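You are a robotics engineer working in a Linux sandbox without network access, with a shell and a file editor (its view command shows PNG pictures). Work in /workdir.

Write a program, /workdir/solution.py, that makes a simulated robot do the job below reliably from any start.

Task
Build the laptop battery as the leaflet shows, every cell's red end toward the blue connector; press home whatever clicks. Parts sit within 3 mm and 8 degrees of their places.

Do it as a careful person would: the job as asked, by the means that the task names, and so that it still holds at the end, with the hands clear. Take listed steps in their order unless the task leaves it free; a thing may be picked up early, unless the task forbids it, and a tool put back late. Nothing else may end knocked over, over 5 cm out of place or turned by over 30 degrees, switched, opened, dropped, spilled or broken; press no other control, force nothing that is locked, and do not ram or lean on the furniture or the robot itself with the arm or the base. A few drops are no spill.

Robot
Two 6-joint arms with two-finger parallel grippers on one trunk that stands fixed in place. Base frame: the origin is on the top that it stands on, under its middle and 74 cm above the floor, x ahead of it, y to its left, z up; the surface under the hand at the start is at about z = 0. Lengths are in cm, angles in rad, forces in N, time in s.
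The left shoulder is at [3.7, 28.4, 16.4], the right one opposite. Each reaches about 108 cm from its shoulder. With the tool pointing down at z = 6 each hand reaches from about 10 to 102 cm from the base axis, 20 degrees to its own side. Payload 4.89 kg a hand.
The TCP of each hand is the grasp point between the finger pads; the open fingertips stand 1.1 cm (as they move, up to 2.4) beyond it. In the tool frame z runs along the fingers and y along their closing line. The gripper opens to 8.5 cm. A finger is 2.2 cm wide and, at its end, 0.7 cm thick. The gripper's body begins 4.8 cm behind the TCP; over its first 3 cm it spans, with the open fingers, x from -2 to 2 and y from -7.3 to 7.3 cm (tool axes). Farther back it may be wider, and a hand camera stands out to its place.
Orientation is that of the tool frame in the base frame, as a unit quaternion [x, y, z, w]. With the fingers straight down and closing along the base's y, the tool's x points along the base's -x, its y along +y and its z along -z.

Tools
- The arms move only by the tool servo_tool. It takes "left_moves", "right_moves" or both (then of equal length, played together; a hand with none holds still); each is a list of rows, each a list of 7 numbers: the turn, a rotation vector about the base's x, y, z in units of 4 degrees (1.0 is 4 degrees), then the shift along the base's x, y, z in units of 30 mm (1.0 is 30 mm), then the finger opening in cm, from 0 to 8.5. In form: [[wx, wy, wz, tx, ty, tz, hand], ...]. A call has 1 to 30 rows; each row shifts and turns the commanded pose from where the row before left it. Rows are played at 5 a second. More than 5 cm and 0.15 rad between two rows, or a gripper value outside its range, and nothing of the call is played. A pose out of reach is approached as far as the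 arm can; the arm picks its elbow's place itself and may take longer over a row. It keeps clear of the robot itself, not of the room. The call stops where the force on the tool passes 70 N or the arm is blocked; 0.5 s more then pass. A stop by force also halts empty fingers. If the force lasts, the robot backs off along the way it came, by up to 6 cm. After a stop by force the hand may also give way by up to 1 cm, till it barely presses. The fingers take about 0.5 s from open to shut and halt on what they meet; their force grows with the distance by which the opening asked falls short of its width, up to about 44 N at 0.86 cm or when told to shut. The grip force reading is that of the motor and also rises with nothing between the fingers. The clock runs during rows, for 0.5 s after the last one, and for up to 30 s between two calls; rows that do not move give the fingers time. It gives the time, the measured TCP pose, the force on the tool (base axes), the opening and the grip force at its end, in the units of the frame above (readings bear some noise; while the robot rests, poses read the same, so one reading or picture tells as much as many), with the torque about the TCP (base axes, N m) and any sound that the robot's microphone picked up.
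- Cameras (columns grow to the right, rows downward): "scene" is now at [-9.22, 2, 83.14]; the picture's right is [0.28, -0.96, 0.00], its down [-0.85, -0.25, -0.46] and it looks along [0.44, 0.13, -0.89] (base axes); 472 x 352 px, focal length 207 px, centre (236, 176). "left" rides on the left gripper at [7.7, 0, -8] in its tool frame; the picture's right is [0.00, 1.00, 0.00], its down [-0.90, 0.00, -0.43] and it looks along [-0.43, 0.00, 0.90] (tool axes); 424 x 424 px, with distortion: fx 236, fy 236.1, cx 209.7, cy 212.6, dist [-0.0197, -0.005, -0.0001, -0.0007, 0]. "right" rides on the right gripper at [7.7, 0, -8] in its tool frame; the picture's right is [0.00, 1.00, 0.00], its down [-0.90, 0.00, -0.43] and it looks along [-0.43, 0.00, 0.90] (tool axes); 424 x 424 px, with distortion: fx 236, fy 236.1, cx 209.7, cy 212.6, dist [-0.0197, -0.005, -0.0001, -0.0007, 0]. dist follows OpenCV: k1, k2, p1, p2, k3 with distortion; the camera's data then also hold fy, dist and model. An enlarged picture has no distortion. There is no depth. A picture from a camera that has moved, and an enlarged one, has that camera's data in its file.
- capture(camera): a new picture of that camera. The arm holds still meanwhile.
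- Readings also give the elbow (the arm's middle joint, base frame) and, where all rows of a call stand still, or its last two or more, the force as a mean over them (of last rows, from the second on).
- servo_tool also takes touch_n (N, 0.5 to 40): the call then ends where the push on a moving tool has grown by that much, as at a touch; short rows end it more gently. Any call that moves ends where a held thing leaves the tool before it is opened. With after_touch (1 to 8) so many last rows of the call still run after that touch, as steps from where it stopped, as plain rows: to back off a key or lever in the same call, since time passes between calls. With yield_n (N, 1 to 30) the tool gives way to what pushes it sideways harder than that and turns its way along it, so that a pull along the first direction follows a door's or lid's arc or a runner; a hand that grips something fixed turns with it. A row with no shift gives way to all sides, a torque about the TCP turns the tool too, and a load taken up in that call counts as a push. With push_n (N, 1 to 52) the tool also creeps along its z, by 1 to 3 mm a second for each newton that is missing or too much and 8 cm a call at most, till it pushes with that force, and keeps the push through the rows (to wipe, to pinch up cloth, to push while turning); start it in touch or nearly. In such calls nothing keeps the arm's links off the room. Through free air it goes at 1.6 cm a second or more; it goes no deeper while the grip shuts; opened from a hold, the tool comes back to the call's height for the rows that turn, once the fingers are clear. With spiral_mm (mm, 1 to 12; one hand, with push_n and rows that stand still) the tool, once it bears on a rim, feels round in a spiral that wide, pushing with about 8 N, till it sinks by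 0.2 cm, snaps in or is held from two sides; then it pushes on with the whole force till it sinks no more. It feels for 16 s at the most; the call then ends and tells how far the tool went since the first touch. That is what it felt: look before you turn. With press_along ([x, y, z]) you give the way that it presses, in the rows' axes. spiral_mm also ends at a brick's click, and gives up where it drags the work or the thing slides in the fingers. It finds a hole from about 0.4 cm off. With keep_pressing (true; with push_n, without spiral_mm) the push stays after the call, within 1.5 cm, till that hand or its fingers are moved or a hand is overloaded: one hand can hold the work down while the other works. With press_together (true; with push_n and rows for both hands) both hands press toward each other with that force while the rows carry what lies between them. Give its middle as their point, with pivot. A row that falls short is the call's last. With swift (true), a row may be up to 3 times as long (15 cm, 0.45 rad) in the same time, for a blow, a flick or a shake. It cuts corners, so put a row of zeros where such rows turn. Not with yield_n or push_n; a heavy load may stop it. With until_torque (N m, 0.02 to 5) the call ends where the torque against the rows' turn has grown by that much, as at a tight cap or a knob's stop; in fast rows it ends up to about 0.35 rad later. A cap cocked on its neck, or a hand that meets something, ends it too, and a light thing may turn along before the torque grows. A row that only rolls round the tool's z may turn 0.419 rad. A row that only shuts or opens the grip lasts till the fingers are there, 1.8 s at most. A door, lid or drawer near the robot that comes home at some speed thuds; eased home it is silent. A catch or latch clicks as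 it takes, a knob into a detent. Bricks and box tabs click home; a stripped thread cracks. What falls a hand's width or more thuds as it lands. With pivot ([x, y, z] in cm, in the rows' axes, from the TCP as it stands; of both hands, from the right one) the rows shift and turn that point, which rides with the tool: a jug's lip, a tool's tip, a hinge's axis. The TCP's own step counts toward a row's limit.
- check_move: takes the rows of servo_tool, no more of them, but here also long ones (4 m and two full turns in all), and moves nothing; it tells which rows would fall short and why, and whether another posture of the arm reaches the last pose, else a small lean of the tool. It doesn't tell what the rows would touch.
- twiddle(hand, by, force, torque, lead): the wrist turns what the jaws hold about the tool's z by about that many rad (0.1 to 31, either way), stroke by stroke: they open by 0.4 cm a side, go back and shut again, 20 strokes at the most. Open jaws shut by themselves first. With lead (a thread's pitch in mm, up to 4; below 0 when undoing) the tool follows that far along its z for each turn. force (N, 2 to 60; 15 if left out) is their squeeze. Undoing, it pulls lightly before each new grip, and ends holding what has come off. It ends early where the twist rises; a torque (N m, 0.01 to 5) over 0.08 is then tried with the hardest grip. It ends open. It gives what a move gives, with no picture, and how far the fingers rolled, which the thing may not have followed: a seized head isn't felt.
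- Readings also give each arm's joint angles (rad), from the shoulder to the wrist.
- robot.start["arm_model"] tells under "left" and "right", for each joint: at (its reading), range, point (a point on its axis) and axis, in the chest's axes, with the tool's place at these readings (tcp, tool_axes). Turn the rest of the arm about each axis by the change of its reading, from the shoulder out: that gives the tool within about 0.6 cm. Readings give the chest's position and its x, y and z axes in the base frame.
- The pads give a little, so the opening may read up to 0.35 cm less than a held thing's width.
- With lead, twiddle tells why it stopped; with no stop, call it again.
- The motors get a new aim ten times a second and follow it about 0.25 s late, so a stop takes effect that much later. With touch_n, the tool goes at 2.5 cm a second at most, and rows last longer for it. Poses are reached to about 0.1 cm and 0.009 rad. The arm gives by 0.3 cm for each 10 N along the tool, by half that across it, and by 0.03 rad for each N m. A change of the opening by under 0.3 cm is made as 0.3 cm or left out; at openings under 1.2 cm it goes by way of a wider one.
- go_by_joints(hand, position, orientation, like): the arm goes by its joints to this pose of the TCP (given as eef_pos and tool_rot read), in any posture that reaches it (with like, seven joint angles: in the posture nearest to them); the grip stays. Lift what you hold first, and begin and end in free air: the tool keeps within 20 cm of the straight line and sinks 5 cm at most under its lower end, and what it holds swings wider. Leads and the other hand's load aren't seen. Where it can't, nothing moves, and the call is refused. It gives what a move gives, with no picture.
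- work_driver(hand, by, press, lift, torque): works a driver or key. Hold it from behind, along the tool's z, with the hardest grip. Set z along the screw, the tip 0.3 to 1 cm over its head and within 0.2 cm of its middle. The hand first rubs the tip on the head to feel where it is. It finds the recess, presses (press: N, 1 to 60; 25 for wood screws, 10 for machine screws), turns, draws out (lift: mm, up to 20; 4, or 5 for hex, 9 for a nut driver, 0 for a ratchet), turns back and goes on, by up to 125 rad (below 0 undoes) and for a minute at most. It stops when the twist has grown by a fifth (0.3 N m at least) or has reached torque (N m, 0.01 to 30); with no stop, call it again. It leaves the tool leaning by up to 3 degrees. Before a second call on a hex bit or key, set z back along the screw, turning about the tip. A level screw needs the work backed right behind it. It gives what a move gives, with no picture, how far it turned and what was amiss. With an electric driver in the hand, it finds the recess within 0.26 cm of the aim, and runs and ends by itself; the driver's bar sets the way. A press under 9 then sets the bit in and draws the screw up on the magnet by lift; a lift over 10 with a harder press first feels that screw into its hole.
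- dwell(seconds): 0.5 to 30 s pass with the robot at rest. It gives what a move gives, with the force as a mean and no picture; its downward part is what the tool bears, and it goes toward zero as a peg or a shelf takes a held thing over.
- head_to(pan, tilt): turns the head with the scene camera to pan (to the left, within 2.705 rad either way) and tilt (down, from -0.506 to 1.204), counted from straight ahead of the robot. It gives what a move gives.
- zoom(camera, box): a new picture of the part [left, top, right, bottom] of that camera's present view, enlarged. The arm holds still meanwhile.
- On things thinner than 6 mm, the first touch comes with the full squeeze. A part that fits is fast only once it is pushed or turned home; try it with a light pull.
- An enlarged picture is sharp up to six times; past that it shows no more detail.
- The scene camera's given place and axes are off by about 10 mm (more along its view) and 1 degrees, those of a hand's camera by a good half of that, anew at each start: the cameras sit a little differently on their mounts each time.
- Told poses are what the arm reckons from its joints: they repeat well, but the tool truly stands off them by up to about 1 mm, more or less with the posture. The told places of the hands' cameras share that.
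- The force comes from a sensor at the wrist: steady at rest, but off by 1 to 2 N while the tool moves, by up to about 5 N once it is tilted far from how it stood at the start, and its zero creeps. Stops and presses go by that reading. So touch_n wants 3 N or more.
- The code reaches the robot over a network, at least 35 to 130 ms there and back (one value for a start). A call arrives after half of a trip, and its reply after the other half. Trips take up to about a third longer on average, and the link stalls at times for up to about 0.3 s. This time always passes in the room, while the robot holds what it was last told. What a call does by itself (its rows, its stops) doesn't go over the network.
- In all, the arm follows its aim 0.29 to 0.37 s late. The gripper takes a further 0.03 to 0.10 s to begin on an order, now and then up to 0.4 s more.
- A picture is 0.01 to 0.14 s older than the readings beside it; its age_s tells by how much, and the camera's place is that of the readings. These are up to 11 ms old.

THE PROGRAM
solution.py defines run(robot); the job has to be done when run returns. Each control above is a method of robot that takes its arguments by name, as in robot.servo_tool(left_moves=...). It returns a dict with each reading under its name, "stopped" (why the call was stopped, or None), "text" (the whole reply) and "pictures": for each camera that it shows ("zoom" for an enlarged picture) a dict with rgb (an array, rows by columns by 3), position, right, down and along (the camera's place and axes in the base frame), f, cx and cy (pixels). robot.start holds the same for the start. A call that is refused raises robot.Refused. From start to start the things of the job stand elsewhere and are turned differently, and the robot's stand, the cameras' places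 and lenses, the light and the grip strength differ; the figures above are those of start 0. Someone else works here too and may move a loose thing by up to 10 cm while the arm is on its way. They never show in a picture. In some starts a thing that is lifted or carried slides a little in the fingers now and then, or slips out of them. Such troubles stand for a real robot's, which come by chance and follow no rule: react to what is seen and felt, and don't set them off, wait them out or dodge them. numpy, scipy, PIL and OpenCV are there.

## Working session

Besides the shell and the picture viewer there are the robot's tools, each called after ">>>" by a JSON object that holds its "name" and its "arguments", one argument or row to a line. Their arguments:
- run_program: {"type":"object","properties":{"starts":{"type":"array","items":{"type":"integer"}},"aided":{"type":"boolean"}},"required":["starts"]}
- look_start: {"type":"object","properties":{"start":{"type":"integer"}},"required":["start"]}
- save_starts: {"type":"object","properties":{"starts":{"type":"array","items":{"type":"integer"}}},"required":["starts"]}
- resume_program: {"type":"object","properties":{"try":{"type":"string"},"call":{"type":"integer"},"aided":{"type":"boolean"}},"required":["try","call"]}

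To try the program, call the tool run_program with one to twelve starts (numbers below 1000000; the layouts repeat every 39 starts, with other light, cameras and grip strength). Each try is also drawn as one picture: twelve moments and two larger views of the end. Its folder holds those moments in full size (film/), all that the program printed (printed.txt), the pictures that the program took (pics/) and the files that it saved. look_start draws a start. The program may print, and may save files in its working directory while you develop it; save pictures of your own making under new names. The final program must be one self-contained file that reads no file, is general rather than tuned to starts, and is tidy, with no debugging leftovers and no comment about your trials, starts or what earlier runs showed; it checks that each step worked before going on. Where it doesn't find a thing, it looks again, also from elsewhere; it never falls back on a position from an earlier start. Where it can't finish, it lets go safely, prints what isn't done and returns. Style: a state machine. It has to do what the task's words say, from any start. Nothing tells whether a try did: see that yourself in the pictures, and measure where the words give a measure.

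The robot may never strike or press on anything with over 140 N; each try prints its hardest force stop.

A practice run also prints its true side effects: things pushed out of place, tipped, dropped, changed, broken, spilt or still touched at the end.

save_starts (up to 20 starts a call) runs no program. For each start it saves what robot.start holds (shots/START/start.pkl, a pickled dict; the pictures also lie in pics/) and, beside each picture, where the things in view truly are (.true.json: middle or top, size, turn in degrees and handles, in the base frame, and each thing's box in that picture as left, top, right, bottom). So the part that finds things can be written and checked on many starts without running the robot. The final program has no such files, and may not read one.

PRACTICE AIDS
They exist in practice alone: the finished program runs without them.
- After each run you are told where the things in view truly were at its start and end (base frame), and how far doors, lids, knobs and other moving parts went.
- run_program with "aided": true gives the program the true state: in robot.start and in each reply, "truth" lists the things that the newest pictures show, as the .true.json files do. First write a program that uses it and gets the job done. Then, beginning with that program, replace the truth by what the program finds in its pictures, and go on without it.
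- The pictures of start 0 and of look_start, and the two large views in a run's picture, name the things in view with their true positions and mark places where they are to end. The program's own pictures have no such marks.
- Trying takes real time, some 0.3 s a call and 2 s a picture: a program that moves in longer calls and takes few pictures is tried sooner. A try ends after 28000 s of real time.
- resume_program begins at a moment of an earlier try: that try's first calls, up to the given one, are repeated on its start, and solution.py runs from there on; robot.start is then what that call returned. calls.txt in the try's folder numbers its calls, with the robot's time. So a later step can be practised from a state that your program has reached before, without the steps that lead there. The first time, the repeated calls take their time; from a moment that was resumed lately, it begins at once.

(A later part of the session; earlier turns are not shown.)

```bash
cd /workdir && cat src/f_bench.py
```

```text
# ---------------------------------------------------------------- what is known of the bench

class Bench:
    """The job board with all that stands on it and round it."""

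    # The holders that stand on the job board, as (middle, size) in the shell's frame.
    HOLDERS = ([((u, -6.5, 0.4), (1.5, 1.0, 0.8)) for u in (17.5, 21.3, 25.1, 28.9)]
               + [((u, -8.0, 0.4), (0.9, 1.7, 0.8)) for u in (-4, 4)]
               + [((u, 1.7, 0.4), (1.2, 2.5, 0.8)) for u in (18.0, 23.2, 28.4)])
    # Flat stretches of the board where a part can be put down, in the same frame.
    CLEARINGS = ([(u, v) for u in (21, 25, 17.5, 29) for v in (8, 10.5)] + [(u, v) for u in (-19, -24, -29) for v in (9, 11)]
                 + [(u, -10) for u in (11, -11, 0, 20)] + [(u, 9.5) for u in (0, 7, -7)])

    def __init__(self, shell, bases):
        self.board = self.shell = shell
        self.bases = bases      # of the arms, as wide as their feet
        self.sighted = False    # whether the shell has been measured since it was last touched
        self.places = leaflet_steps()
        self.parts, self.clutter, self.rejected = [], [], []
        self.misses = 0         # how often a part was not where it was expected
        self.leaflet = leaflet_pose(shell((2, 15.5, -1)), bearing(shell.R[:, 0]))
        self.leaflet_width = 64

    # where things are

    @property
    def top(self):
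        return self.board.p[2]

    def over_board(self, p):
        return np.all(np.abs(self.board.local(p) - BOARD_MIDDLE)[:2] < BOARD_SIZE[:2] / 2)

    def over_shell(self, p, margin=0.0):
        return np.all(np.abs(self.shell.local(p))[:2] < SHELL_SIZE[:2] / 2 + margin)

    def on_bench(self, p):
        """Whether a point lies low, and where an arm can reach it."""
        return abs(p[2] - self.top) < 6 and any(np.linalg.norm((p - base.pose.p)[:2]) < SPAN for base in self.bases)

    def ground(self, p):
        return self.top - (0 if self.over_board(p) else BOARD_SIZE[2])

    def settle(self, view, point, height):
        """The spot along the line of sight to point that lies height over the shell, the board or the table."""
        on_shell, on_board, on_table = (view.at_height(view.project(point), self.top + rise + height) for rise in (1, 0, -BOARD_SIZE[2]))
        return on_shell if self.over_shell(on_shell) else on_board if self.over_board(on_board) else on_table

    def lay(self, kind, views, pose, support):
        """The pose made to rest flat on the board, the table or a holder, if the views bear that out as well."""
        flat = laid_flat(pose)
        if flat.degrees_from(pose) < (22 if kind is CLAMP else 13) and not self.over_shell(pose.p):
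            for ground in (self.top, self.top - BOARD_SIZE[2], self.top + 0.8)[:3 if kind is CLAMP else 2]:
                rise = ground + kind.extent(lowest_axis(pose)) - pose.p[2]
                if abs(rise) < 0.35:
                    resting, backing = fit(LEVEL_CLAMP if kind is CLAMP else kind, flat.raised(rise), views, LEVEL, reach=0.3)
                    if backing > support - (0.25 if kind is CIRCUIT else 0.15):
                        return resting, backing
        return pose, support

    def follow(self, board):
        """Takes all that is on the job board along with it, if a jolt has moved it."""
        if board is not None and (board.cm_from(self.board) > 0.4 or board.degrees_from(self.board) > 1):
            jolt = board @ self.board.inverse()
            for part in self.parts:
                part.pose = jolt @ part.pose if self.over_board(part.pose.p) else part.pose
            self.board = self.shell = board

    def seats(self, place):
        """The poses, alike to look at, in which a part fills the place."""
        return [self.shell @ place.seat @ spin(UP, twin) for twin in place.kind.twins]

    def place_of(self, part):
        """The open place that a part has got into, and its seat there; or (None, None)."""
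        for place in self.places:
            if place.kind is part.kind and not place.filled:
                for seat in self.seats(place):
                    off = np.abs(seat.local(part.pose.p))
                    if np.all(off < (0.5, 0.35, part.kind.caught + 0.15)) and part.kind.turned_by(part.pose, seat) < 16:
                        return place, seat
        return None, None

    # what the arms keep clear of

    def floor(self):
        return [Solid(self.board @ Pose((0, 0, -6)), (300, 300, 10)), Solid(self.board @ Pose(BOARD_MIDDLE), BOARD_SIZE)]

    def leaflet_solids(self):
        sheet = vec(self.leaflet_width, LEAFLET_SIZE[1], 3)
        stand = flat_pose(self.leaflet.p, bearing(self.leaflet.R[:, 0]))
        return [Solid(self.leaflet @ Pose((0, sheet[1] / 2, -1.5)), sheet),
                Solid(stand @ Pose((0, 10.5, 0)), (self.leaflet_width, 20, 1))]

    def fitted(self, kinds=LOOSE_KINDS, without=None):
        return [place.kind.solid(self.seats(place)[0]) for place in self.places
                if place.filled and place.kind in kinds and place is not without]

    def battery(self, without=None):
        return ([Solid(self.shell.raised(0.6), (*SHELL_SIZE[:2], 1.2))] + self.fitted(without=without)
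                + [Solid(self.shell @ Pose((peg, MIDDLE_RIB, 1.2)), (0.6, 0.4, 2.5)) for peg in PEGS])

    def things(self, without=None):
        """All that stands on the floor, but for one part or one filled place."""
        brackets = [Solid(self.board @ Pose((u * 11.9, v * 2.6, 0.25)), (2.2, 2.2, 0.5)) for u, v in product((-1, 1), repeat=2)]
        holders = [Solid(self.board @ Pose(middle), size) for middle, size in self.HOLDERS]
        loose = [part.kind.solid(part.pose) for part in self.parts if part is not without]
        return MAST + self.leaflet_solids() + self.clutter + brackets + holders + self.battery(without) + loose

    def bears(self, part, pose):
        """Whether the part, at that pose, lies on something and is not sunk into the board or the table."""
        body = pose(part.kind.points)
        gaps = [solid.distance(body).min() for solid in self.floor() + self.things(part)]
        return min(gaps) < 0.6 and min(gaps[:2]) > -0.45

    def hidden(self, eye, point):
        """Whether the leaflet, the mast or an arm's base stands between an eye and a point."""
        sight = np.linspace(eye, point, 60)
        return (any(solid.distance(sight).min() < 0 for solid in (self.leaflet_solids()[0], *MAST[1:]))
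                or any(base.distance(sight).min() < -1.2 for base in self.bases))

    # the loose parts

    def known(self, kind):
        return [part for part in self.parts if part.kind is kind]

    def wanted(self, kind):
        """How many parts of a kind are still to be found."""
        return sum(place.kind is kind and not place.filled for place in self.places) - len(self.known(kind))

    def neighbours(self, part):
        return [other for other in self.parts if other is not part and other.kind.solid(other.pose).distance(part.pose.p)[0] < 4]

    def accounted_for(self, kind, pose, but=None):
        """Whether something seen at pose is a thing that is known already, other than the part given."""
        lookalikes = {FUSE: (PLATE, CONNECTOR), CLAMP: (COVER,)}.get(kind, ())
        others = [part for part in self.parts if part is not but]
        known = self.fitted((kind, *lookalikes)) + [part.kind.solid(part.pose) for part in others if part.kind in lookalikes]
        alike = [part for part in others if part.kind is kind]
        near = 1.4 if but is None else min(1.4, but.pose.cm_from(pose))
        return (any(solid.distance(pose.p)[0] < 0.3 for solid in known)
                or any(solid.distance(pose.p)[0] < -0.5 for solid in self.clutter)
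                or any(part.pose.cm_from(pose) < near for part in alike)
                or any(kind.solid(part.pose).distance(pose.p)[0] < 0.7 for part in alike if but is None or part.proven))

    def take_in(self, view, kinds=(COVER, *LOOSE_KINDS[:-1])):
        """Adds the loose parts and the cloth that a picture shows."""
        for _, area, outline in view.blobs(view.tint("orange") > 0.5, self.top + 1):
            middle, length, width, heading = rectangle(outline)
            if area > 25 and width > 3:
                self.clutter.append(Solid(flat_pose(middle, heading), (length + 1, width + 1, 9)))
        for kind in kinds:
            if all(place.filled for place in self.places if place.kind is kind):
                continue
            for pose in kind.spot(view, self):
                plain = view.inside(view.project(pose.p), 8) and self.on_bench(pose.p) and not self.hidden(view.camera.p, pose.p)
                rejected = any(part.kind is kind and part.pose.cm_from(pose) < 1 for part in self.rejected)
                likely = self.wanted(kind) > 0 or not self.over_shell(pose.p, 1)
                if plain and likely and not rejected and not self.accounted_for(kind, pose):
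                    self.parts.append(Part(kind, pose))

    def update(self, part, pose):
        """Notes where a part has been recognised, and strikes off what was only another sighting of it."""
        part.pose, part.proven = pose, True
        self.parts = [other for other in self.parts if other is part or other.kind is not part.kind or other.pose.cm_from(pose) > 1]

    def note_neighbours(self, part, views):
        """Measures what lies round a part in close views of it."""
        self.take_in(views[0], (CELL, FUSE, CONNECTOR))
        for other in self.neighbours(part):
            if other.kind in (CELL, COVER, FUSE, CONNECTOR):
                kind = other.kind
                pose, support = kind.recognise(other, views, self) if isinstance(kind, Block) else kind.measure(other.pose, views)
                other.pose = pose if support > 0.5 else other.pose

    def strike_off(self, part):
        self.parts.remove(part)
        self.misses += 1
        if not part.proven:
            self.rejected.append(part)
```

```bash
cd /workdir && sed -n 1,340p src/e_parts.py
```

```text
# ---------------------------------------------------------------- the parts
# A part's own axes are the shell's axes once it is in its place.

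class Grip:
    """A way to hold a part, and what that is for: to "fit" it, to "move", to "roll" it over or to "pass" it on."""

    def __init__(self, kind, part_pose, purpose, cost, pad_end, approach, closing, landing=None):
        self.kind, self.part_pose, self.purpose, self.cost = kind, part_pose, purpose, cost
        self.width = 2 * kind.extent(closing)
        askew = purpose == "move" and max(abs(closing)) < 0.99
        self.narrowest = min(kind.size) if askew else self.width        # a part that is taken askew may turn square
        hand = Pose(pad_end - fingertip(self.width) * approach, np.column_stack([np.cross(closing, approach), closing, approach]))
        self.held = hand.inverse()                                      # the part's pose in the tool's frame
        self.landing = -part_pose.R[2] if landing is None else landing  # its own way that is down when it is put aside
        self.flush = pad_end @ approach > kind.boundary(approach)       # whether the fingertips reach past its underside
        self.grounded = False                                           # and have to be felt down onto what bears it
        self.sidelong = False                                           # whether the hand comes in from the side
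        self.opening = self.stops = None

    def tool_at(self, part_pose):
        return part_pose @ self.held.inverse()

    @property
    def tool(self):
        return self.tool_at(self.part_pose)

    @property
    def from_above(self):
        return self.tool.R[2, 2] < -0.62

    @property
    def way_out(self):
        """The way that the hand comes and goes, within the plane of the pads."""
        _, closing, approach = self.tool.R.T
        return square_to(-approach * (1, 1, 0.6) if self.sidelong else UP, closing)

    @property
    def bite(self):
        """How much of a pad, in square cm, lies against the part."""
        pad = [(x, 0, fingertip(self.width) - z) for x, z in product(np.arange(-1.05, 1.1, 0.1), np.arange(0.05, 2, 0.1))]
        return 0.01 * np.sum(self.kind.solid(self.held).distance(pad) < 0)

    @property
    def landing_height(self):
        """How high the part's middle is when it, or else the pad, first touches what it is put aside on."""
        pad = hand_solids(self.held.inverse(), self.width)[0]
        return max(self.kind.extent(self.landing), np.max(pad.corners() @ self.landing))


def lowest_axis(pose):
    """The own axis of a pose, with its sign, that points most nearly down."""
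    index = np.argmax(np.abs(pose.R[2]))
    return -np.sign(pose.R[2, index]) * np.eye(3)[index]


def laid_flat(pose):
    """The pose turned the least so that one of its own axes points straight down."""
    down = pose.R @ lowest_axis(pose)
    return pose.turned(turn(np.cross(down, -UP) + 1e-9, angle_between(down, -UP)), pose.p)


def top_up(pose):
    """Of the poses of a part whose top and bottom are alike, the one with its z the higher."""
    return pose if pose.R[2, 2] >= 0 else pose @ spin(X, 180)


def toward_robot(direction):
    return bearing(-direction if direction[0] > 0 else direction)


class Kind:
    """What all parts of one kind have in common."""

    name, size, tint = "", None, ""
    closing = Y                 # the own axis along which the fingers close to put it in
    depth = 0.6                 # how far the fingertips then reach below its top
    leans, shifts = (0,), (0,)  # how the hand may lean about the closing line for that, and stand off its middle
    skews = (0,)                # how far off square the fingers may close on it, only to move it
    slacks = (1.1, 0.6)         # how much wider than the part the fingers open to reach for it
    release = 0.5               # and to let go of it in the shell
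    twins = (0, 180)            # turns about its z after which it looks the same
    entry = 1.3                 # height over its seat at which it can first meet something
    caught = 0.28               # if it stops higher than this over its seat, it has missed its place
    gentle = 4                  # the force with which it is felt in
    steps = vec(0.09, 0.09, 2)  # the steps along, across and round in which its place is felt for
    snaps = False               # whether it has to be pressed home
    play = None                 # how far along and across it may be seen off its seat, if that has to be looked at
    press_points = (0,)         # where along its x the fingertips press or feel its top
    field, leeway = 8.0, 180    # the span of a close picture, and how far a side view may swing
    free = vec(0.6, 0.6, 0.5, 6, 6, 10)

    def __init__(self):
        self.points = skin(np.outer(self.size, (-0.5, 0.5)), 0.8)

    # shape

    def solid(self, pose):
        return Solid(pose, self.size)

    def extent(self, direction):
        """How far the part reaches from its middle in one of its own directions."""
        return np.abs(direction) @ self.size / 2

    def boundary(self, direction):
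        """How far it is from its middle to its surface in one of its own directions."""
        return np.min(self.size / 2 / np.maximum(np.abs(direction), 1e-6))

    def turned_by(self, pose, seat):
        return pose.degrees_from(seat)

    # seeing it

    def outlines(self, view, pose):
        """Convex pieces of the model: own points, the tint that sets it off, and whether it has more or less of it."""
        return [(corners(self.size), self.tint, 1)]

    def spot(self, view, bench):
        """Rough poses of the parts of this kind that a picture shows."""
        return []

    def measure(self, pose, views, reach=0.6):
        return fit(self, pose, views, self.free, reach=reach)

    def astray(self, pose, view):
        """Its pose, if a view shows it elsewhere along its own length, which its long sides don't tell; else None."""
        half = int(self.size[0] / 2)
        fits = [fit(self, pose.shifted(shift * pose.R[:, 0]), [view], vec(0.5, 0.05, 0.05, 0.3, 1, 0.3), pose.R, 0.6)
                for shift in range(-half, half + 1)]
        best, support = max(fits, key=lambda result: result[1])
        return best if support > fits[half][1] + 0.12 and best.cm_from(pose) > 0.5 else None

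    def sides(self, pose):
        """The ways, as azimuths, from which it is looked at besides from above."""
        return (180,)

    def candidates(self, pose, views, bench):
        """Poses near the given one that may be the part's, each with how well the views bear it out."""
        starts = [pose] + [spotted for spotted in self.spot(views[0], bench) if 0.3 < spotted.cm_from(pose) < 5]
        return [self.measure(start.raised(rise), views, 0.9) for start in starts
                for rise in ((0, 1, -1) if bench.over_shell(start.p, 2) else (0,))]

    def named(self, pose, views):
        """Of the poses that have the same outline, the one that the part is to be known by."""
        return pose

    def recognise(self, part, views, bench):
        """The part's pose, and how well the views bear that out."""
        fits = [bench.lay(self, views, *result) for result in self.candidates(part.pose, views, bench)]
        fits = [(pose, support * (1 if bench.bears(part, pose) else 0.6)) for pose, support in fits
                if not bench.accounted_for(self, pose, but=part)]
        pose, support = max(fits, key=lambda result: result[1] + 0.1 * (laid_flat(result[0]).degrees_from(result[0]) < 1),
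                            default=(part.pose, 0.0))
        elsewhere = self.astray(pose, views[0])
        if elsewhere and not bench.accounted_for(self, elsewhere, but=part):
            pose, support = bench.lay(self, views, *self.measure(elsewhere, views))
        return self.named(pose, views), support

    # holding it

    def holds(self, pose, purpose, cost, closing, down, reach, leans=(0,), shifts=(0,)):
        """Grips that close along one own direction and come along another, till the fingertips are reach past the middle."""
        for sign, lean, shift in product((1, -1), leans, shifts):
            pad_end = down * (reach - PAD_HALF * abs(np.sin(np.radians(lean)))) + shift * np.cross(closing, down)
            yield Grip(self, pose, purpose, cost + abs(lean) / 12 + abs(shift), pad_end, turn(closing, lean) @ down, sign * closing)

    def fitting_grips(self, pose, place):
        reach = (place.depth or self.depth) - self.size[2] / 2
        return self.holds(pose, "fit", 0, self.closing, -UP, reach, self.leans, self.shifts)

    def righting_grips(self, pose):
        """Grips for a part that does not lie as it is to go in."""
        return []

    def moving_grips(self, pose):
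        for axis, skew in product(np.eye(3), self.skews):
            if abs(axis @ pose.R[2]) < 0.6 and 2 * self.extent(axis) < 7.5:
                down = square_to(-pose.R[2], axis)
                closing, half, cost = turn(down, skew) @ axis, self.boundary(down), 10 + abs(skew) / 8
                if half < 0.3:
                    yield from self.holds(pose, "move", cost, closing, down, half + 0.1, (0,), (0, 0.6, -0.6, 1.5, -1.5))
                    continue
                for depth, shallow in ((min(1.1, 2 * half - 0.12), 0), (0.5, 2))[:1 + (half > 0.5)]:
                    grips = self.holds(pose, "move", cost + shallow, closing, down, depth - half, (0, 15, -15, 30, -30), (0, 0.6, -0.6))
                    yield from (grip for grip in grips if grip.bite > 0.3)

    def grips(self, pose, place):
        return [*self.fitting_grips(pose, place), *self.righting_grips(pose), *self.moving_grips(pose)]


class Slab(Kind):
    """A thin part that goes in on edge; its bottom tapers."""

    TAPER = vec(0.11, 0.11, 0.18)
    passing_shifts = (0,)   # where along it one hand may hold it out to the other

    def ends(self, pose):
        """Frames in the middles of both ends of its upper face, with x outward, y toward its top and z out of the face."""
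        thin, long = np.eye(3)[np.argsort(self.size)[[0, 2]]]
        face = thin * np.sign(thin @ pose.R[2])
        return [pose @ Pose((end + face) * self.size / 2, np.column_stack([end, UP, face])) for end in (long, -long)]

    def uprightness(self, end, view):
        """How much better one of its ends fits a view as it is than upside down."""
        half, (cut, _, rise) = self.size[2] / 2, self.TAPER
        outline = np.array([(-0.5, half), (0, half), (0, rise - half), (-cut, -half), (-0.5, -half)])
        return outline_merit(view, end, outline) - outline_merit(view, end, outline * (1, -1))

    def righting_grips(self, pose):
        """If it lies flat: grips across its top and bottom edges, from which the other hand can take it."""
        down = -pose.R[2]
        if max(abs(down[2]), abs(down[np.argmax(self.size)])) > 0.35:
            return []
        return self.holds(pose, "pass", 3, square_to(UP, down), down, self.boundary(down) + 0.1, (0,), self.passing_shifts)


class Plate(Slab):
    name, size, tint = "contact plate", vec(0.12, 4.6, 1.8), "bright"
    leans, slacks, entry, caught, press_points, leeway = (0, 12, -12), (1.0, 0.6), 1.2, 0.55, (), 60
    play, passing_shifts, DOMES = (0.55, 0.3), (0, 0.4, -0.4), 1.1

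    def solid(self, pose):
        return Solid(pose, (0.25, 4.6, 1.8))

    def extent(self, direction):
        return max(super().extent(direction), 0.125)

    def domes(self, side):
        return [np.vstack([ring((side * x, y, 0), r, Y, UP, 16) for x, r in ((0.06, 0.44), (0.125, 0.22))])
                for y in (-self.DOMES, self.DOMES)]

    def outlines(self, view, pose):
        facing = unit(pose.local(view.camera.p))
        pieces = []
        if pose.R[2, 2] > 0.7 and facing[2] > 0.3:
            pieces.append((corners(self.size * (1, 1, 0), (0, 0, 0.9)), "bright", 1))
        if abs(facing[0]) > 0.22:
            pieces += [(dome, "gold", 1) for dome in self.domes(np.sign(facing[0]))] + [(corners(self.size), "bright", 0)]
        return pieces

    def dome_pairs(self, view, z, slack):
        domes = [middle for middle, area, _ in view.blobs(view.tint("gold") > 0.3, z) if 0.05 < area < 1.0]
        return [(a, b) for i, a in enumerate(domes) for b in domes[:i] if abs(np.linalg.norm(a - b) - 2 * self.DOMES) < slack]

    def spot(self, view, bench):
        for a, b in self.dome_pairs(view, bench.top + 0.8, 0.33):
            yield Pose((a + b) / 2, axes(square_to(view.camera.p - a, unit(a - b)), UP))
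        for _, _, outline in view.blobs(view.tint("pale") > 1.8, bench.top + 1.8):
            middle, length, width, heading = rectangle(outline)
            if abs(length - self.size[1]) < 0.5 and width < 0.45 and bench.over_shell(middle):
                yield flat_pose(middle - 0.9 * UP, heading - 90)

    def sides(self, pose):
        front = bearing(pose.R[:, 0] * np.sign(pose.R[2, 0] + 0.3) + 1e-3 * pose.R[:, 2])
        return front - 35, front + 35

    def candidates(self, pose, views, bench):
        if bench.over_shell(pose.p):
            standing, support = fit(STANDING_PLATE, flat_pose(pose.p, bearing(pose.R[:, 1]) - 90), views, vec(0.6, 0.6, 0.6, 8, 0.1, 10), pose.R)
            yield standing, support - 0.25
        else:
            yield self.measure(pose, views, 0.4)
        domes = self.locate_domes(pose, views)
        if domes is None:
            return
        along = unit(domes[1] - domes[0])
        for tip in range(-75, 91, 15):
            start = Pose(domes.mean(axis=0), axes(np.cross(along, UP), square_to(UP, along)) @ turn(Y, tip))
            start = start.shifted(-0.09 * np.sign(start.local(views[-1].camera.p)[0]) * start.R[:, 0])
            if start.p[2] - self.extent(start.R[2]) > bench.ground(start.p) - 0.35:
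                yield fit(self, start, views, vec(0.1, 0.1, 0.1, 2, 8, 2), start.R, 0.2)

    def locate_domes(self, pose, views):
        """Where the pair of domes nearest to pose is, by the views that agree best about it; or None."""
        sightings = [[(view, np.array(pair)) for pair in self.dome_pairs(view, pose.p[2], 0.6)] for view in views]
        found = []
        for these, those in combinations(sightings, 2):
            for (view_a, a), (view_b, b) in product(these, those):
                b = b if (a[1] - a[0]) @ (b[1] - b[0]) > 0 else b[::-1]
                domes, gaps = triangulate(view_a, view_a.project(a), view_b, view_b.project(b))
                off, misfit = np.linalg.norm(domes.mean(axis=0) - pose.p), abs(np.linalg.norm(domes[1] - domes[0]) - 2 * self.DOMES)
                if gaps.max() < 0.3 and misfit < 0.3 and off < 4:
                    found.append((off + 3 * (gaps.max() + misfit), domes))
        return min(found, key=lambda result: result[0], default=(0, None))[1]

    def named(self, pose, views):
        pose = top_up(pose)
        return pose if pose.local(views[-1].camera.p)[0] > 0 else pose @ spin(UP, 180)


class StandingPlate(Plate):
    """A plate as it shows in the shell, which its faces mirror: its top and, end-on, what of its end is over the rim."""

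    def outlines(self, view, pose):
        facing = unit(pose.local(view.camera.p))[1]
        top = corners(self.size * (1, 1, 0), (0, 0, 0.9))
        end = corners((self.size[0], 0, 1.0), (0, np.sign(facing) * self.size[1] / 2, 0.4))
        return [(piece, "bright", 1) for piece in ((top, end) if abs(facing) > 0.55 else (top,))]

    def measure(self, pose, views, reach=0.2):
        starts = [pose @ Pose((shift, 0, 0), turn(Y, lean)) for shift in (0, 0.18, -0.18) for lean in (0, 9, -9)]
        pose, support = max((fit(self, start, views, vec(0.2, 0.05, 0.05, 0.5, 10, 3), pose.R, reach) for start in starts),
                            key=lambda result: result[1])
        top = pose([(0, y, 0.9) for y in np.linspace(-2.1, 2.1, 30)])
        pale = [(view.saturation < 0.3) & (view.value > 0.5 * np.percentile(view.value, 85)) for view in views]
        return pose, support * np.mean([view.sample(mask.astype(float), view.project(top)) for view, mask in zip(views, pale)])


class Cell(Kind):
    name, size, tint = "cell", vec(6.5, 1.8, 1.8), "cell"
    depth, leans, shifts, twins, entry, caught, field = 1.2, (0, 10, -10), (0, 0.4, -0.4), (0,), 2.1, 1.3, 10.0
    free = vec(0.8, 0.8, 0.6, 8, 8, 12)
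    ROLLS = (0, 15, -15, 28, -28)

    def solid(self, pose):
        return Solid(pose, self.size, cylinder=True)

    def extent(self, direction):
        return 3.25 * abs(direction[0]) + 0.9 * np.hypot(*direction[1:])

    def turned_by(self, pose, seat):
        return angle_between(pose.R[:, 0], seat.R[:, 0])

    def outlines(self, view, pose):
        def tube(*xs):
            return np.vstack([ring((x, 0, 0), 0.89, Y, UP) for x in xs])
        return [(tube(-3.25, 3.16), "cell", 1), (tube(2.2, 3.16), "red", 1)]

    def measure(self, pose, views, reach=0.6):
        pose, support = super().measure(pose, views, reach)
        return Pose(pose.p, axes(pose.R[:, 0], square_to(UP, pose.R[:, 0]))), support

    def spot(self, view, bench):
        body = np.array([(-x, y, 0) for x in np.linspace(1, 5.6, 10) for y in (-0.6, 0, 0.6)])
        fitted = [Solid(cell.pose @ Pose((2.7, 0, 0)), (1.1, 1.5, 1.5)) for cell in bench.fitted((self,))]
        for band, area, _ in view.blobs((view.tint("red") > 0.5) & ~view.covered(fitted, 0.3), bench.top + 0.9):
            if 0.7 < area < 7:
                band = bench.settle(view, band, 0.9)
                green = np.array([view.sample(view.tint("green"), view.project(flat_pose(band, yaw)(body))).mean()
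```

```bash
cd /workdir && sed -n 340,660p src/e_parts.py
```

```text
                green = np.array([view.sample(view.tint("green"), view.project(flat_pose(band, yaw)(body))).mean()
                                  for yaw in range(0, 360, 4)])
                peaks = [i for i in np.flatnonzero(green > 0.6) if np.argmax(np.roll(green, 5 - i)[:11]) == 5]
                fits = [self.measure(flat_pose(band, 4 * i) @ Pose((-2.7, 0, 0)), [view], 0.9) for i in peaks]
                pose, support = max(fits, key=lambda result: result[1], default=(None, 0.0))
                if support > 0.35:
                    yield pose

    def fitting_grips(self, pose, place):
        for roll in self.ROLLS:
            yield from self.holds(pose @ spin(X, roll), "fit", abs(roll) / 12, Y, -UP, self.depth - 0.9, self.leans, self.shifts)

    def moving_grips(self, pose):
        for roll in self.ROLLS:
            yield from self.holds(pose @ spin(X, roll), "move", 10 + abs(roll) / 12, Y, -UP, 0.45,
                                  (0, 20, -20, 32, -32, 42, -42), (0, 1.4, -1.4))
        yield from self.holds(pose, "move", 16, X, -UP, 0.4, (0, 20, -20, 36, -36))
        for grip in self.holds(pose, "move", 17, X, -UP, 0.72, (41, -41), (0.5, -0.5)):
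            grip.sidelong = True
            yield grip
        yield from self.holds(pose, "move", 18, Y, -UP, 0.08, (0,), (0, 1.4, -1.4))
        for roll in self.ROLLS:
            yield from self.holds(pose @ spin(X, roll), "move", 20 + abs(roll) / 12, X, -UP, -0.2 - abs(roll) / 100)


class Box(Kind):
    """A part that is a plain box of one colour, and may lie on any of its faces."""

    free = vec(0.5, 0.5, 0.6, 15, 15, 15)
    FACES = (np.eye(3), turn(X, 90), turn(Y, 90))
    TIPS = [np.eye(3)] + [turn(axis, degrees) for axis in (X, Y) for degrees in (22, -22, 45, -45)]
    ROLL = 78

    def patches(self, view, z):
        """The patches of a close picture that may be this part, as View.blobs gives them."""
        least = 0.4 * np.prod(np.sort(self.size)[:2])
        return [blob for blob in view.blobs(view.mask(self.tint, 0.5, cv2.MORPH_CLOSE, 9), z) if blob[1] > least]

    def candidates(self, pose, views, bench):
        yield self.measure(pose, views, 0.6)
        patches = [min(self.patches(view, pose.p[2]), key=lambda patch: np.linalg.norm(patch[0] - pose.p), default=None) for view in views]
        if None in patches:
            return
        shapes = [view.project(patch[2]).astype(np.float32) for view, patch in zip(views, patches)]
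        middles = [vec(m["m10"], m["m01"])[None] / max(m["m00"], 1e-6) for m in map(cv2.moments, shapes)]
        middle = np.mean([triangulate(views[i - 1], middles[i - 1], views[i], middles[i])[0][0] for i in range(len(views))], axis=0)
        if not np.linalg.norm(middle - pose.p) < 4:
            return
        heading, body = rectangle(patches[0][2])[3], bevelled(self.size, 0.06)

        def overlap(guess):
            total = 0
            for view, shape in zip(views, shapes):
                hull = cv2.convexHull(view.project(guess(body)).astype(np.float32))
                both = cv2.intersectConvexConvex(hull, shape)[0]
                total += both / (cv2.contourArea(hull) + cv2.contourArea(shape) - both)
            return total

        guesses = [max((Pose(middle, turn(UP, heading + yaw) @ tip @ face) for yaw in range(0, 360, 10)), key=overlap)
                   for tip in self.TIPS for face in self.FACES]
        for guess in guesses[:3] + sorted(guesses[3:], key=overlap)[-3:]:
            yield self.measure(guess, views, 0.25 + 0.05 * max(self.size))

    def named(self, pose, views):
        return top_up(pose)

    def righting_grips(self, pose):
        down = lowest_axis(pose)
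        side = np.eye(3)[np.argmin(self.size[:2])]
        for aim in (side, -side) if down[2] > 0.5 else () if down[2] < -0.5 else (-UP,):
            closing = np.cross(down, aim)
            landing = turn(closing, self.ROLL) @ down
            for rank, lean in enumerate((35, 43, 28)):
                approach = turn(closing, lean) @ down
                pad = np.cross(approach, closing) * PAD_HALF
                lowest = (self.extent(down) - 0.12 - abs(pad @ down), self.extent(landing) - abs(pad @ landing), 0)
                pad_end = np.linalg.solve(np.array([down, landing, closing]), lowest)
                for sign in (1, -1):
                    yield Grip(self, pose, "roll", 3 + rank, pad_end, approach, sign * closing, landing)


class Block(Box):
    """A small box that goes in with its marked face up."""

    field, skews, slacks, gentle, snaps = 6.0, (0, 20, -20, 40, -40), (0.9, 0.5), 10, True

    def outlines(self, view, pose):
        return [(bevelled(self.size, 0.06), self.tint, 1)]

    def spot(self, view, bench):
        small, middling, large = np.sort(self.size)
        for middle, area, outline in view.blobs(view.mask(self.tint, 0.4), bench.top + small / 2):
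            _, length, width, heading = rectangle(outline)
            if 0.2 < area / (middling * large) < 2.6 and width > 0.75 * small and length < 1.7 * np.linalg.norm(self.size):
                yield flat_pose(bench.settle(view, middle, small / 2), heading)

    def sides(self, pose):
        return 140, 220

    def marked(self, view, pixels):
        """Which of the pixels have the colour of its mark."""
        raise NotImplementedError

    def plainness(self, view, pose, marked):
        """How plainly its top face shows the mark, given which points of that face have the mark's colour."""
        return marked.mean()

    def marking(self, view, pose):
        """How plainly its top face shows the mark; None if that face is not in plain view."""
        face = pose([(x, y, self.size[2] / 2) for x in np.linspace(-0.42, 0.42, 15) * self.size[0]
                     for y in np.linspace(-0.42, 0.42, 25) * self.size[1]])
        pixels = view.project(face)
        if unit(view.camera.p - pose.p) @ pose.R[:, 2] < 0.25 or not view.inside(pixels).all():
            return None
        own = view.sample(view.tint(self.tint), pixels) > 0.5
        marked = self.marked(view, pixels) & ~own
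        return self.plainness(view, pose, marked) if own.mean() > 0.3 and (own | marked).mean() > 0.7 else None

    def orient(self, pose, views):
        """The pose with its z out of the marked face; None if neither end face shows."""
        ends = (pose, pose @ spin(X, 180))
        shares = [max((s for s in (self.marking(view, end) for view in views) if s is not None), default=None) for end in ends]
        if shares[0] is None and shares[1] is None:
            return None
        return ends[int(np.argmax([0.1 if share is None else share for share in shares]))]

    def named(self, pose, views):
        return self.orient(pose, views) or pose


class Fuse(Block):
    name, size, tint = "thermal fuse", vec(1.2, 0.7, 1.4), "gold"
    depth, shifts, entry = 0.5, (0, 0.3, -0.3), 0.9

    def marked(self, view, pixels):
        return view.sample(view.saturation, pixels) < 0.4

    def plainness(self, view, pose, marked):
        """By how much both pads are paler than the strip between them."""
        patch = np.array([(x, y, self.size[2] / 2) for x, y in product((-0.06, 0, 0.06), repeat=2)])
        spots = np.array([[patch + (x + pad, y, 0) for pad in (0, -0.32, 0.32)] for x, y in product((-0.09, 0, 0.09), repeat=2)])
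        between, *pads = view.sample(view.saturation, view.project(pose(spots))).mean(axis=2).T
        return np.max(between - np.maximum(*pads))


class Connector(Block):
    name, size, tint = "connector", vec(1.2, 2.4, 2.2), "blue"
    depth, shifts, entry = 0.6, (0, 0.3, -0.3), 1.1

    def marked(self, view, pixels):
        return view.sample(view.rgb[..., 0] - 0.9 * view.rgb[..., 2], pixels) > 0


class Circuit(Slab, Box):
    name, size, tint = "protection board", vec(12.0, 0.3, 1.9), "circuit"
    depth, slacks, release, entry, caught, press_points, field, leeway = 0.45, (1.0, 0.6), 0.36, 1.2, 0.55, (-4, 4), 15.0, 60
    steps, play, passing_shifts = vec(0.12, 0.09, 0.7), (0.24, 0.4), (3.2, -3.2, 4.2, -4.2, 5, -5)
    free = vec(0.8, 0.8, 0.4, 10, 10, 6)

    def outlines(self, view, pose):
        points = np.vstack([corners(self.size - self.TAPER * UP, self.TAPER * UP / 2), corners(self.size - 2 * self.TAPER * (1, 1, 0))])
        facing = unit(pose.local(view.camera.p))
        if abs(facing[1]) < 0.2:
            points[points[:, 2] * facing[2] < 0, 0] *= 0.85
        return [(points, self.tint, 1)]

    def patches(self, view, z):
        for level in (0.25, 0.55, 0.75, 0.9):
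            for blob in view.blobs(view.mask(self.tint, level, pixels=2), z):
                _, length, width, _ = rectangle(blob[2])
                if 10.5 < length < 14.5 and width < 2.9:
                    yield blob

    def spot(self, view, bench):
        for _, _, outline in self.patches(view, bench.top + 0.95):
            middle, _, _, heading = rectangle(outline)
            yield flat_pose(bench.settle(view, middle, 0.95), heading)

    def sides(self, pose):
        return (toward_robot(np.cross(pose.R[:, 0], UP)),)

    def overhang(self, view, seat):
        """How far across from its seat its top edge, the lightest green there, shows in a view from above."""
        across = np.arange(-55, 56) / 100
        pixels = view.project(seat([[(x, y, self.size[2] / 2) for x in np.linspace(-5.5, 5.5, 45)] for y in across]))
        lightness = view.sample(view.tint("green") * view.value, pixels).mean(axis=1)
        return across[15:-15][np.argmax(np.convolve(lightness, np.ones(31), "valid"))]

    def moving_grips(self, pose):
        yield from super().moving_grips(pose)
        down = square_to(-pose.R[2], X)
        yield from self.holds(pose, "move", 12, np.cross(X, down), down, self.extent(down) - 0.12, (0,), (0, 2, -2, 4, -4))


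class Clamp(Box):
    name, size, tint = "cell clamp", vec(1.6, 3.4, 0.4), "bright"
    closing, depth, release, entry, gentle, snaps, field = X, 0.45, 0.6, 0.7, 8, True, 6.0

    def outlines(self, view, pose):
        facing = unit(pose.local(view.camera.p))[2]
        hole = [(ring((0, 0, 0.2 * np.sign(facing)), 0.16, X, Y, 12), "bright", -1)] if abs(facing) > 0.4 else []
        return [(corners(self.size), "bright", 1)] + hole

    def measure(self, pose, views, reach=0.6):
        pose, support = super().measure(pose, views, reach)
        inside = pose(skin(np.outer(self.size, (-0.35, 0.35)), 0.3))
        return pose, support * np.mean([view.sample(view.saturation, view.project(inside)) < 0.25 for view in views])

    def patches(self, view, z):
        for level in (1.22, 1.6, 2.2):
            for blob in view.blobs(view.mask("pale", level, pixels=max(2, int(0.22 * view.scale(view.at_height(vec(212, 212), z))))), z):
                _, length, width, _ = rectangle(blob[2])
                if 1.3 < length < 4.6 and 0.3 < width < 2.4 and blob[1] > 0.72 * length * width:
                    yield blob

    def spot(self, view, bench):
        for _, _, outline in self.patches(view, bench.top + 1.1):
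            middle, length, width, heading = rectangle(outline)
            if 2.9 < length < 4.2 and 1.2 < width < 2.2:
                yield flat_pose(bench.settle(view, middle, 1.1) - 0.1 * UP, wrap(heading, 180) - 90)

    def righting_grips(self, pose):
        """If it is upside down: grips by its ends with a corner of the pads, to tip it past its edge so that it falls over."""
        if pose.R[2, 2] > -0.7:
            yield from super().righting_grips(pose)
            return
        for closing, lean in product((Y, -Y), (46, 48)):
            approach = turn(closing, lean) @ UP
            pad_end = 0.1 * UP - 0.3 * np.cross(closing, UP) - PAD_HALF * np.cross(approach, closing)
            yield Grip(self, pose, "roll", 3, pad_end, approach, -closing, turn(closing, 110) @ UP)


class LevelClamp(Clamp):
    """A clamp as it shows on the board, from which its sides can't be told: by its uppermost face."""

    def outlines(self, view, pose):
        down = lowest_axis(pose)
        return [(corners(self.size * (1 - np.abs(down)), -down * self.size / 2), "bright", 1)] + super().outlines(view, pose)[1:]


class Cover(Kind):
    name, size, tint = "upper shell", vec(24.18, 5.6, 1.7), "dark"
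    depth, slacks, release, twins, entry, caught, field, leeway = 1.1, (1.4, 0.8), 1.0, (0,), 1.9, 0.32, 29.0, 60
    gentle, snaps, press_points = 8, True, (0, -8, 8)
    steps = vec(0.12, 0.08, 0.35)
    free = vec(0.8, 0.8, 0.6, 6, 6, 5)
    LABEL_SIZE, LABEL_MIDDLE = vec(14.46, 4.03, 0), vec(-1.99, 0, 0.85)

    def outlines(self, view, pose):
        return [(corners(self.size), "dark", 1), (corners(self.LABEL_SIZE, self.LABEL_MIDDLE), "dark", -1)]

    def measure(self, pose, views, reach=0.6):
        """Starts from that of the two poses with the label in the same place whose long end lies on dark."""
        long_end = [(x, y, 0.85) for x in np.linspace(9.5, 11.7, 6) for y in (-2.2, -1.2, 0, 1.2, 2.2)]
        poses = (pose, pose.turned(turn(pose.R[:, 2], 180), pose(self.LABEL_MIDDLE)))
        shades = [sum(view.sample(view.value, view.project(pose(long_end))).mean() for view in views) for pose in poses]
        return super().measure(poses[int(shades[1] < 0.9 * shades[0])], views, reach)

    def spot(self, view, bench):
        light = (view.value > 0.56 * np.percentile(view.value, 85)) & (view.saturation < 0.35)
        light = cv2.morphologyEx(light.astype(np.uint8), cv2.MORPH_OPEN, np.ones((2, 2))) > 0
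        for _, area, outline in view.blobs(light, bench.top + 1.7):
            middle, length, width, heading = rectangle(outline)
            if abs(length - self.LABEL_SIZE[0]) < 1.8 and abs(width - self.LABEL_SIZE[1]) < 0.8 and area > 0.6 * length * width:
                pose, support = self.measure(flat_pose(bench.settle(view, middle, 1.7), heading) @ Pose(-self.LABEL_MIDDLE), [view], 0.9)
                if support > 0.35:
                    yield pose

    def sides(self, pose):
        return (toward_robot(pose.R[:, 1]),)

    def moving_grips(self, pose):
        for reach in (0.25, -0.2):
            yield from self.holds(pose, "move", 10 - 4 * reach, Y, -UP, reach, (0, 15, -15), (0, 3, -3))


PLATE, CELL, FUSE, CONNECTOR, CIRCUIT, CLAMP, COVER = LOOSE_KINDS = (
    Plate(), Cell(), Fuse(), Connector(), Circuit(), Clamp(), Cover())
STANDING_PLATE, LEVEL_CLAMP = StandingPlate(), LevelClamp()


class Place:
    """One place in the shell that a part is to take."""

    def __init__(self, kind, middle, depth=None, upright=()):
        self.kind, self.seat = kind, Pose(middle)
        self.depth = depth              # of the grip, where the shell leaves less room than usual
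        self.upright = list(upright)    # the places of the plates that are to be seen upright before this one is filled
        self.filled, self.tries, self.corrections = False, 0, 0
        self.searched = False           # whether all the bench has been searched for its part
        self.snaps_before = 0           # how many snaps had been heard when it was begun

    def __str__(self):
        return "%s at (%.1f, %.1f) cm from the shell's middle" % (self.kind.name, *self.seat.p[:2])


def leaflet_steps():
    """The places in the leaflet's order."""
    plates = [Place(PLATE, (slot, MIDDLE_RIB, 1.1), depth=0.38 if slot == SLOTS[0] else None) for slot in SLOTS]
    cells = [Place(CELL, (bay, row, 1.1), upright=plates if (bay, row) == (BAYS[0], ROWS[0]) else ()) for row in ROWS for bay in BAYS]
    return [*plates, *cells,
            Place(FUSE, (10.88, -1.595, 1.4), upright=plates[3:]), Place(CONNECTOR, (10.88, 0.635, 1.5)),
            Place(CIRCUIT, (BAYS[1], 2.365, 1.15), upright=plates[1:3]),
            *(Place(CLAMP, (peg, MIDDLE_RIB, 2.23)) for peg in PEGS),
            Place(COVER, (0, 0, 1.85), upright=plates)]


class Part:
    """A loose part that has been seen."""

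    def __init__(self, kind, pose):
        self.kind, self.pose = kind, pose
        self.failures = 0
        self.proven = False     # whether it has been recognised from close by
        self.doubted = None     # its pose when it last seemed to have moved
        self.pressed = False    # whether it has been pressed where it lies now
        self.inverted = False   # whether it is upside down, though it doesn't look it
```

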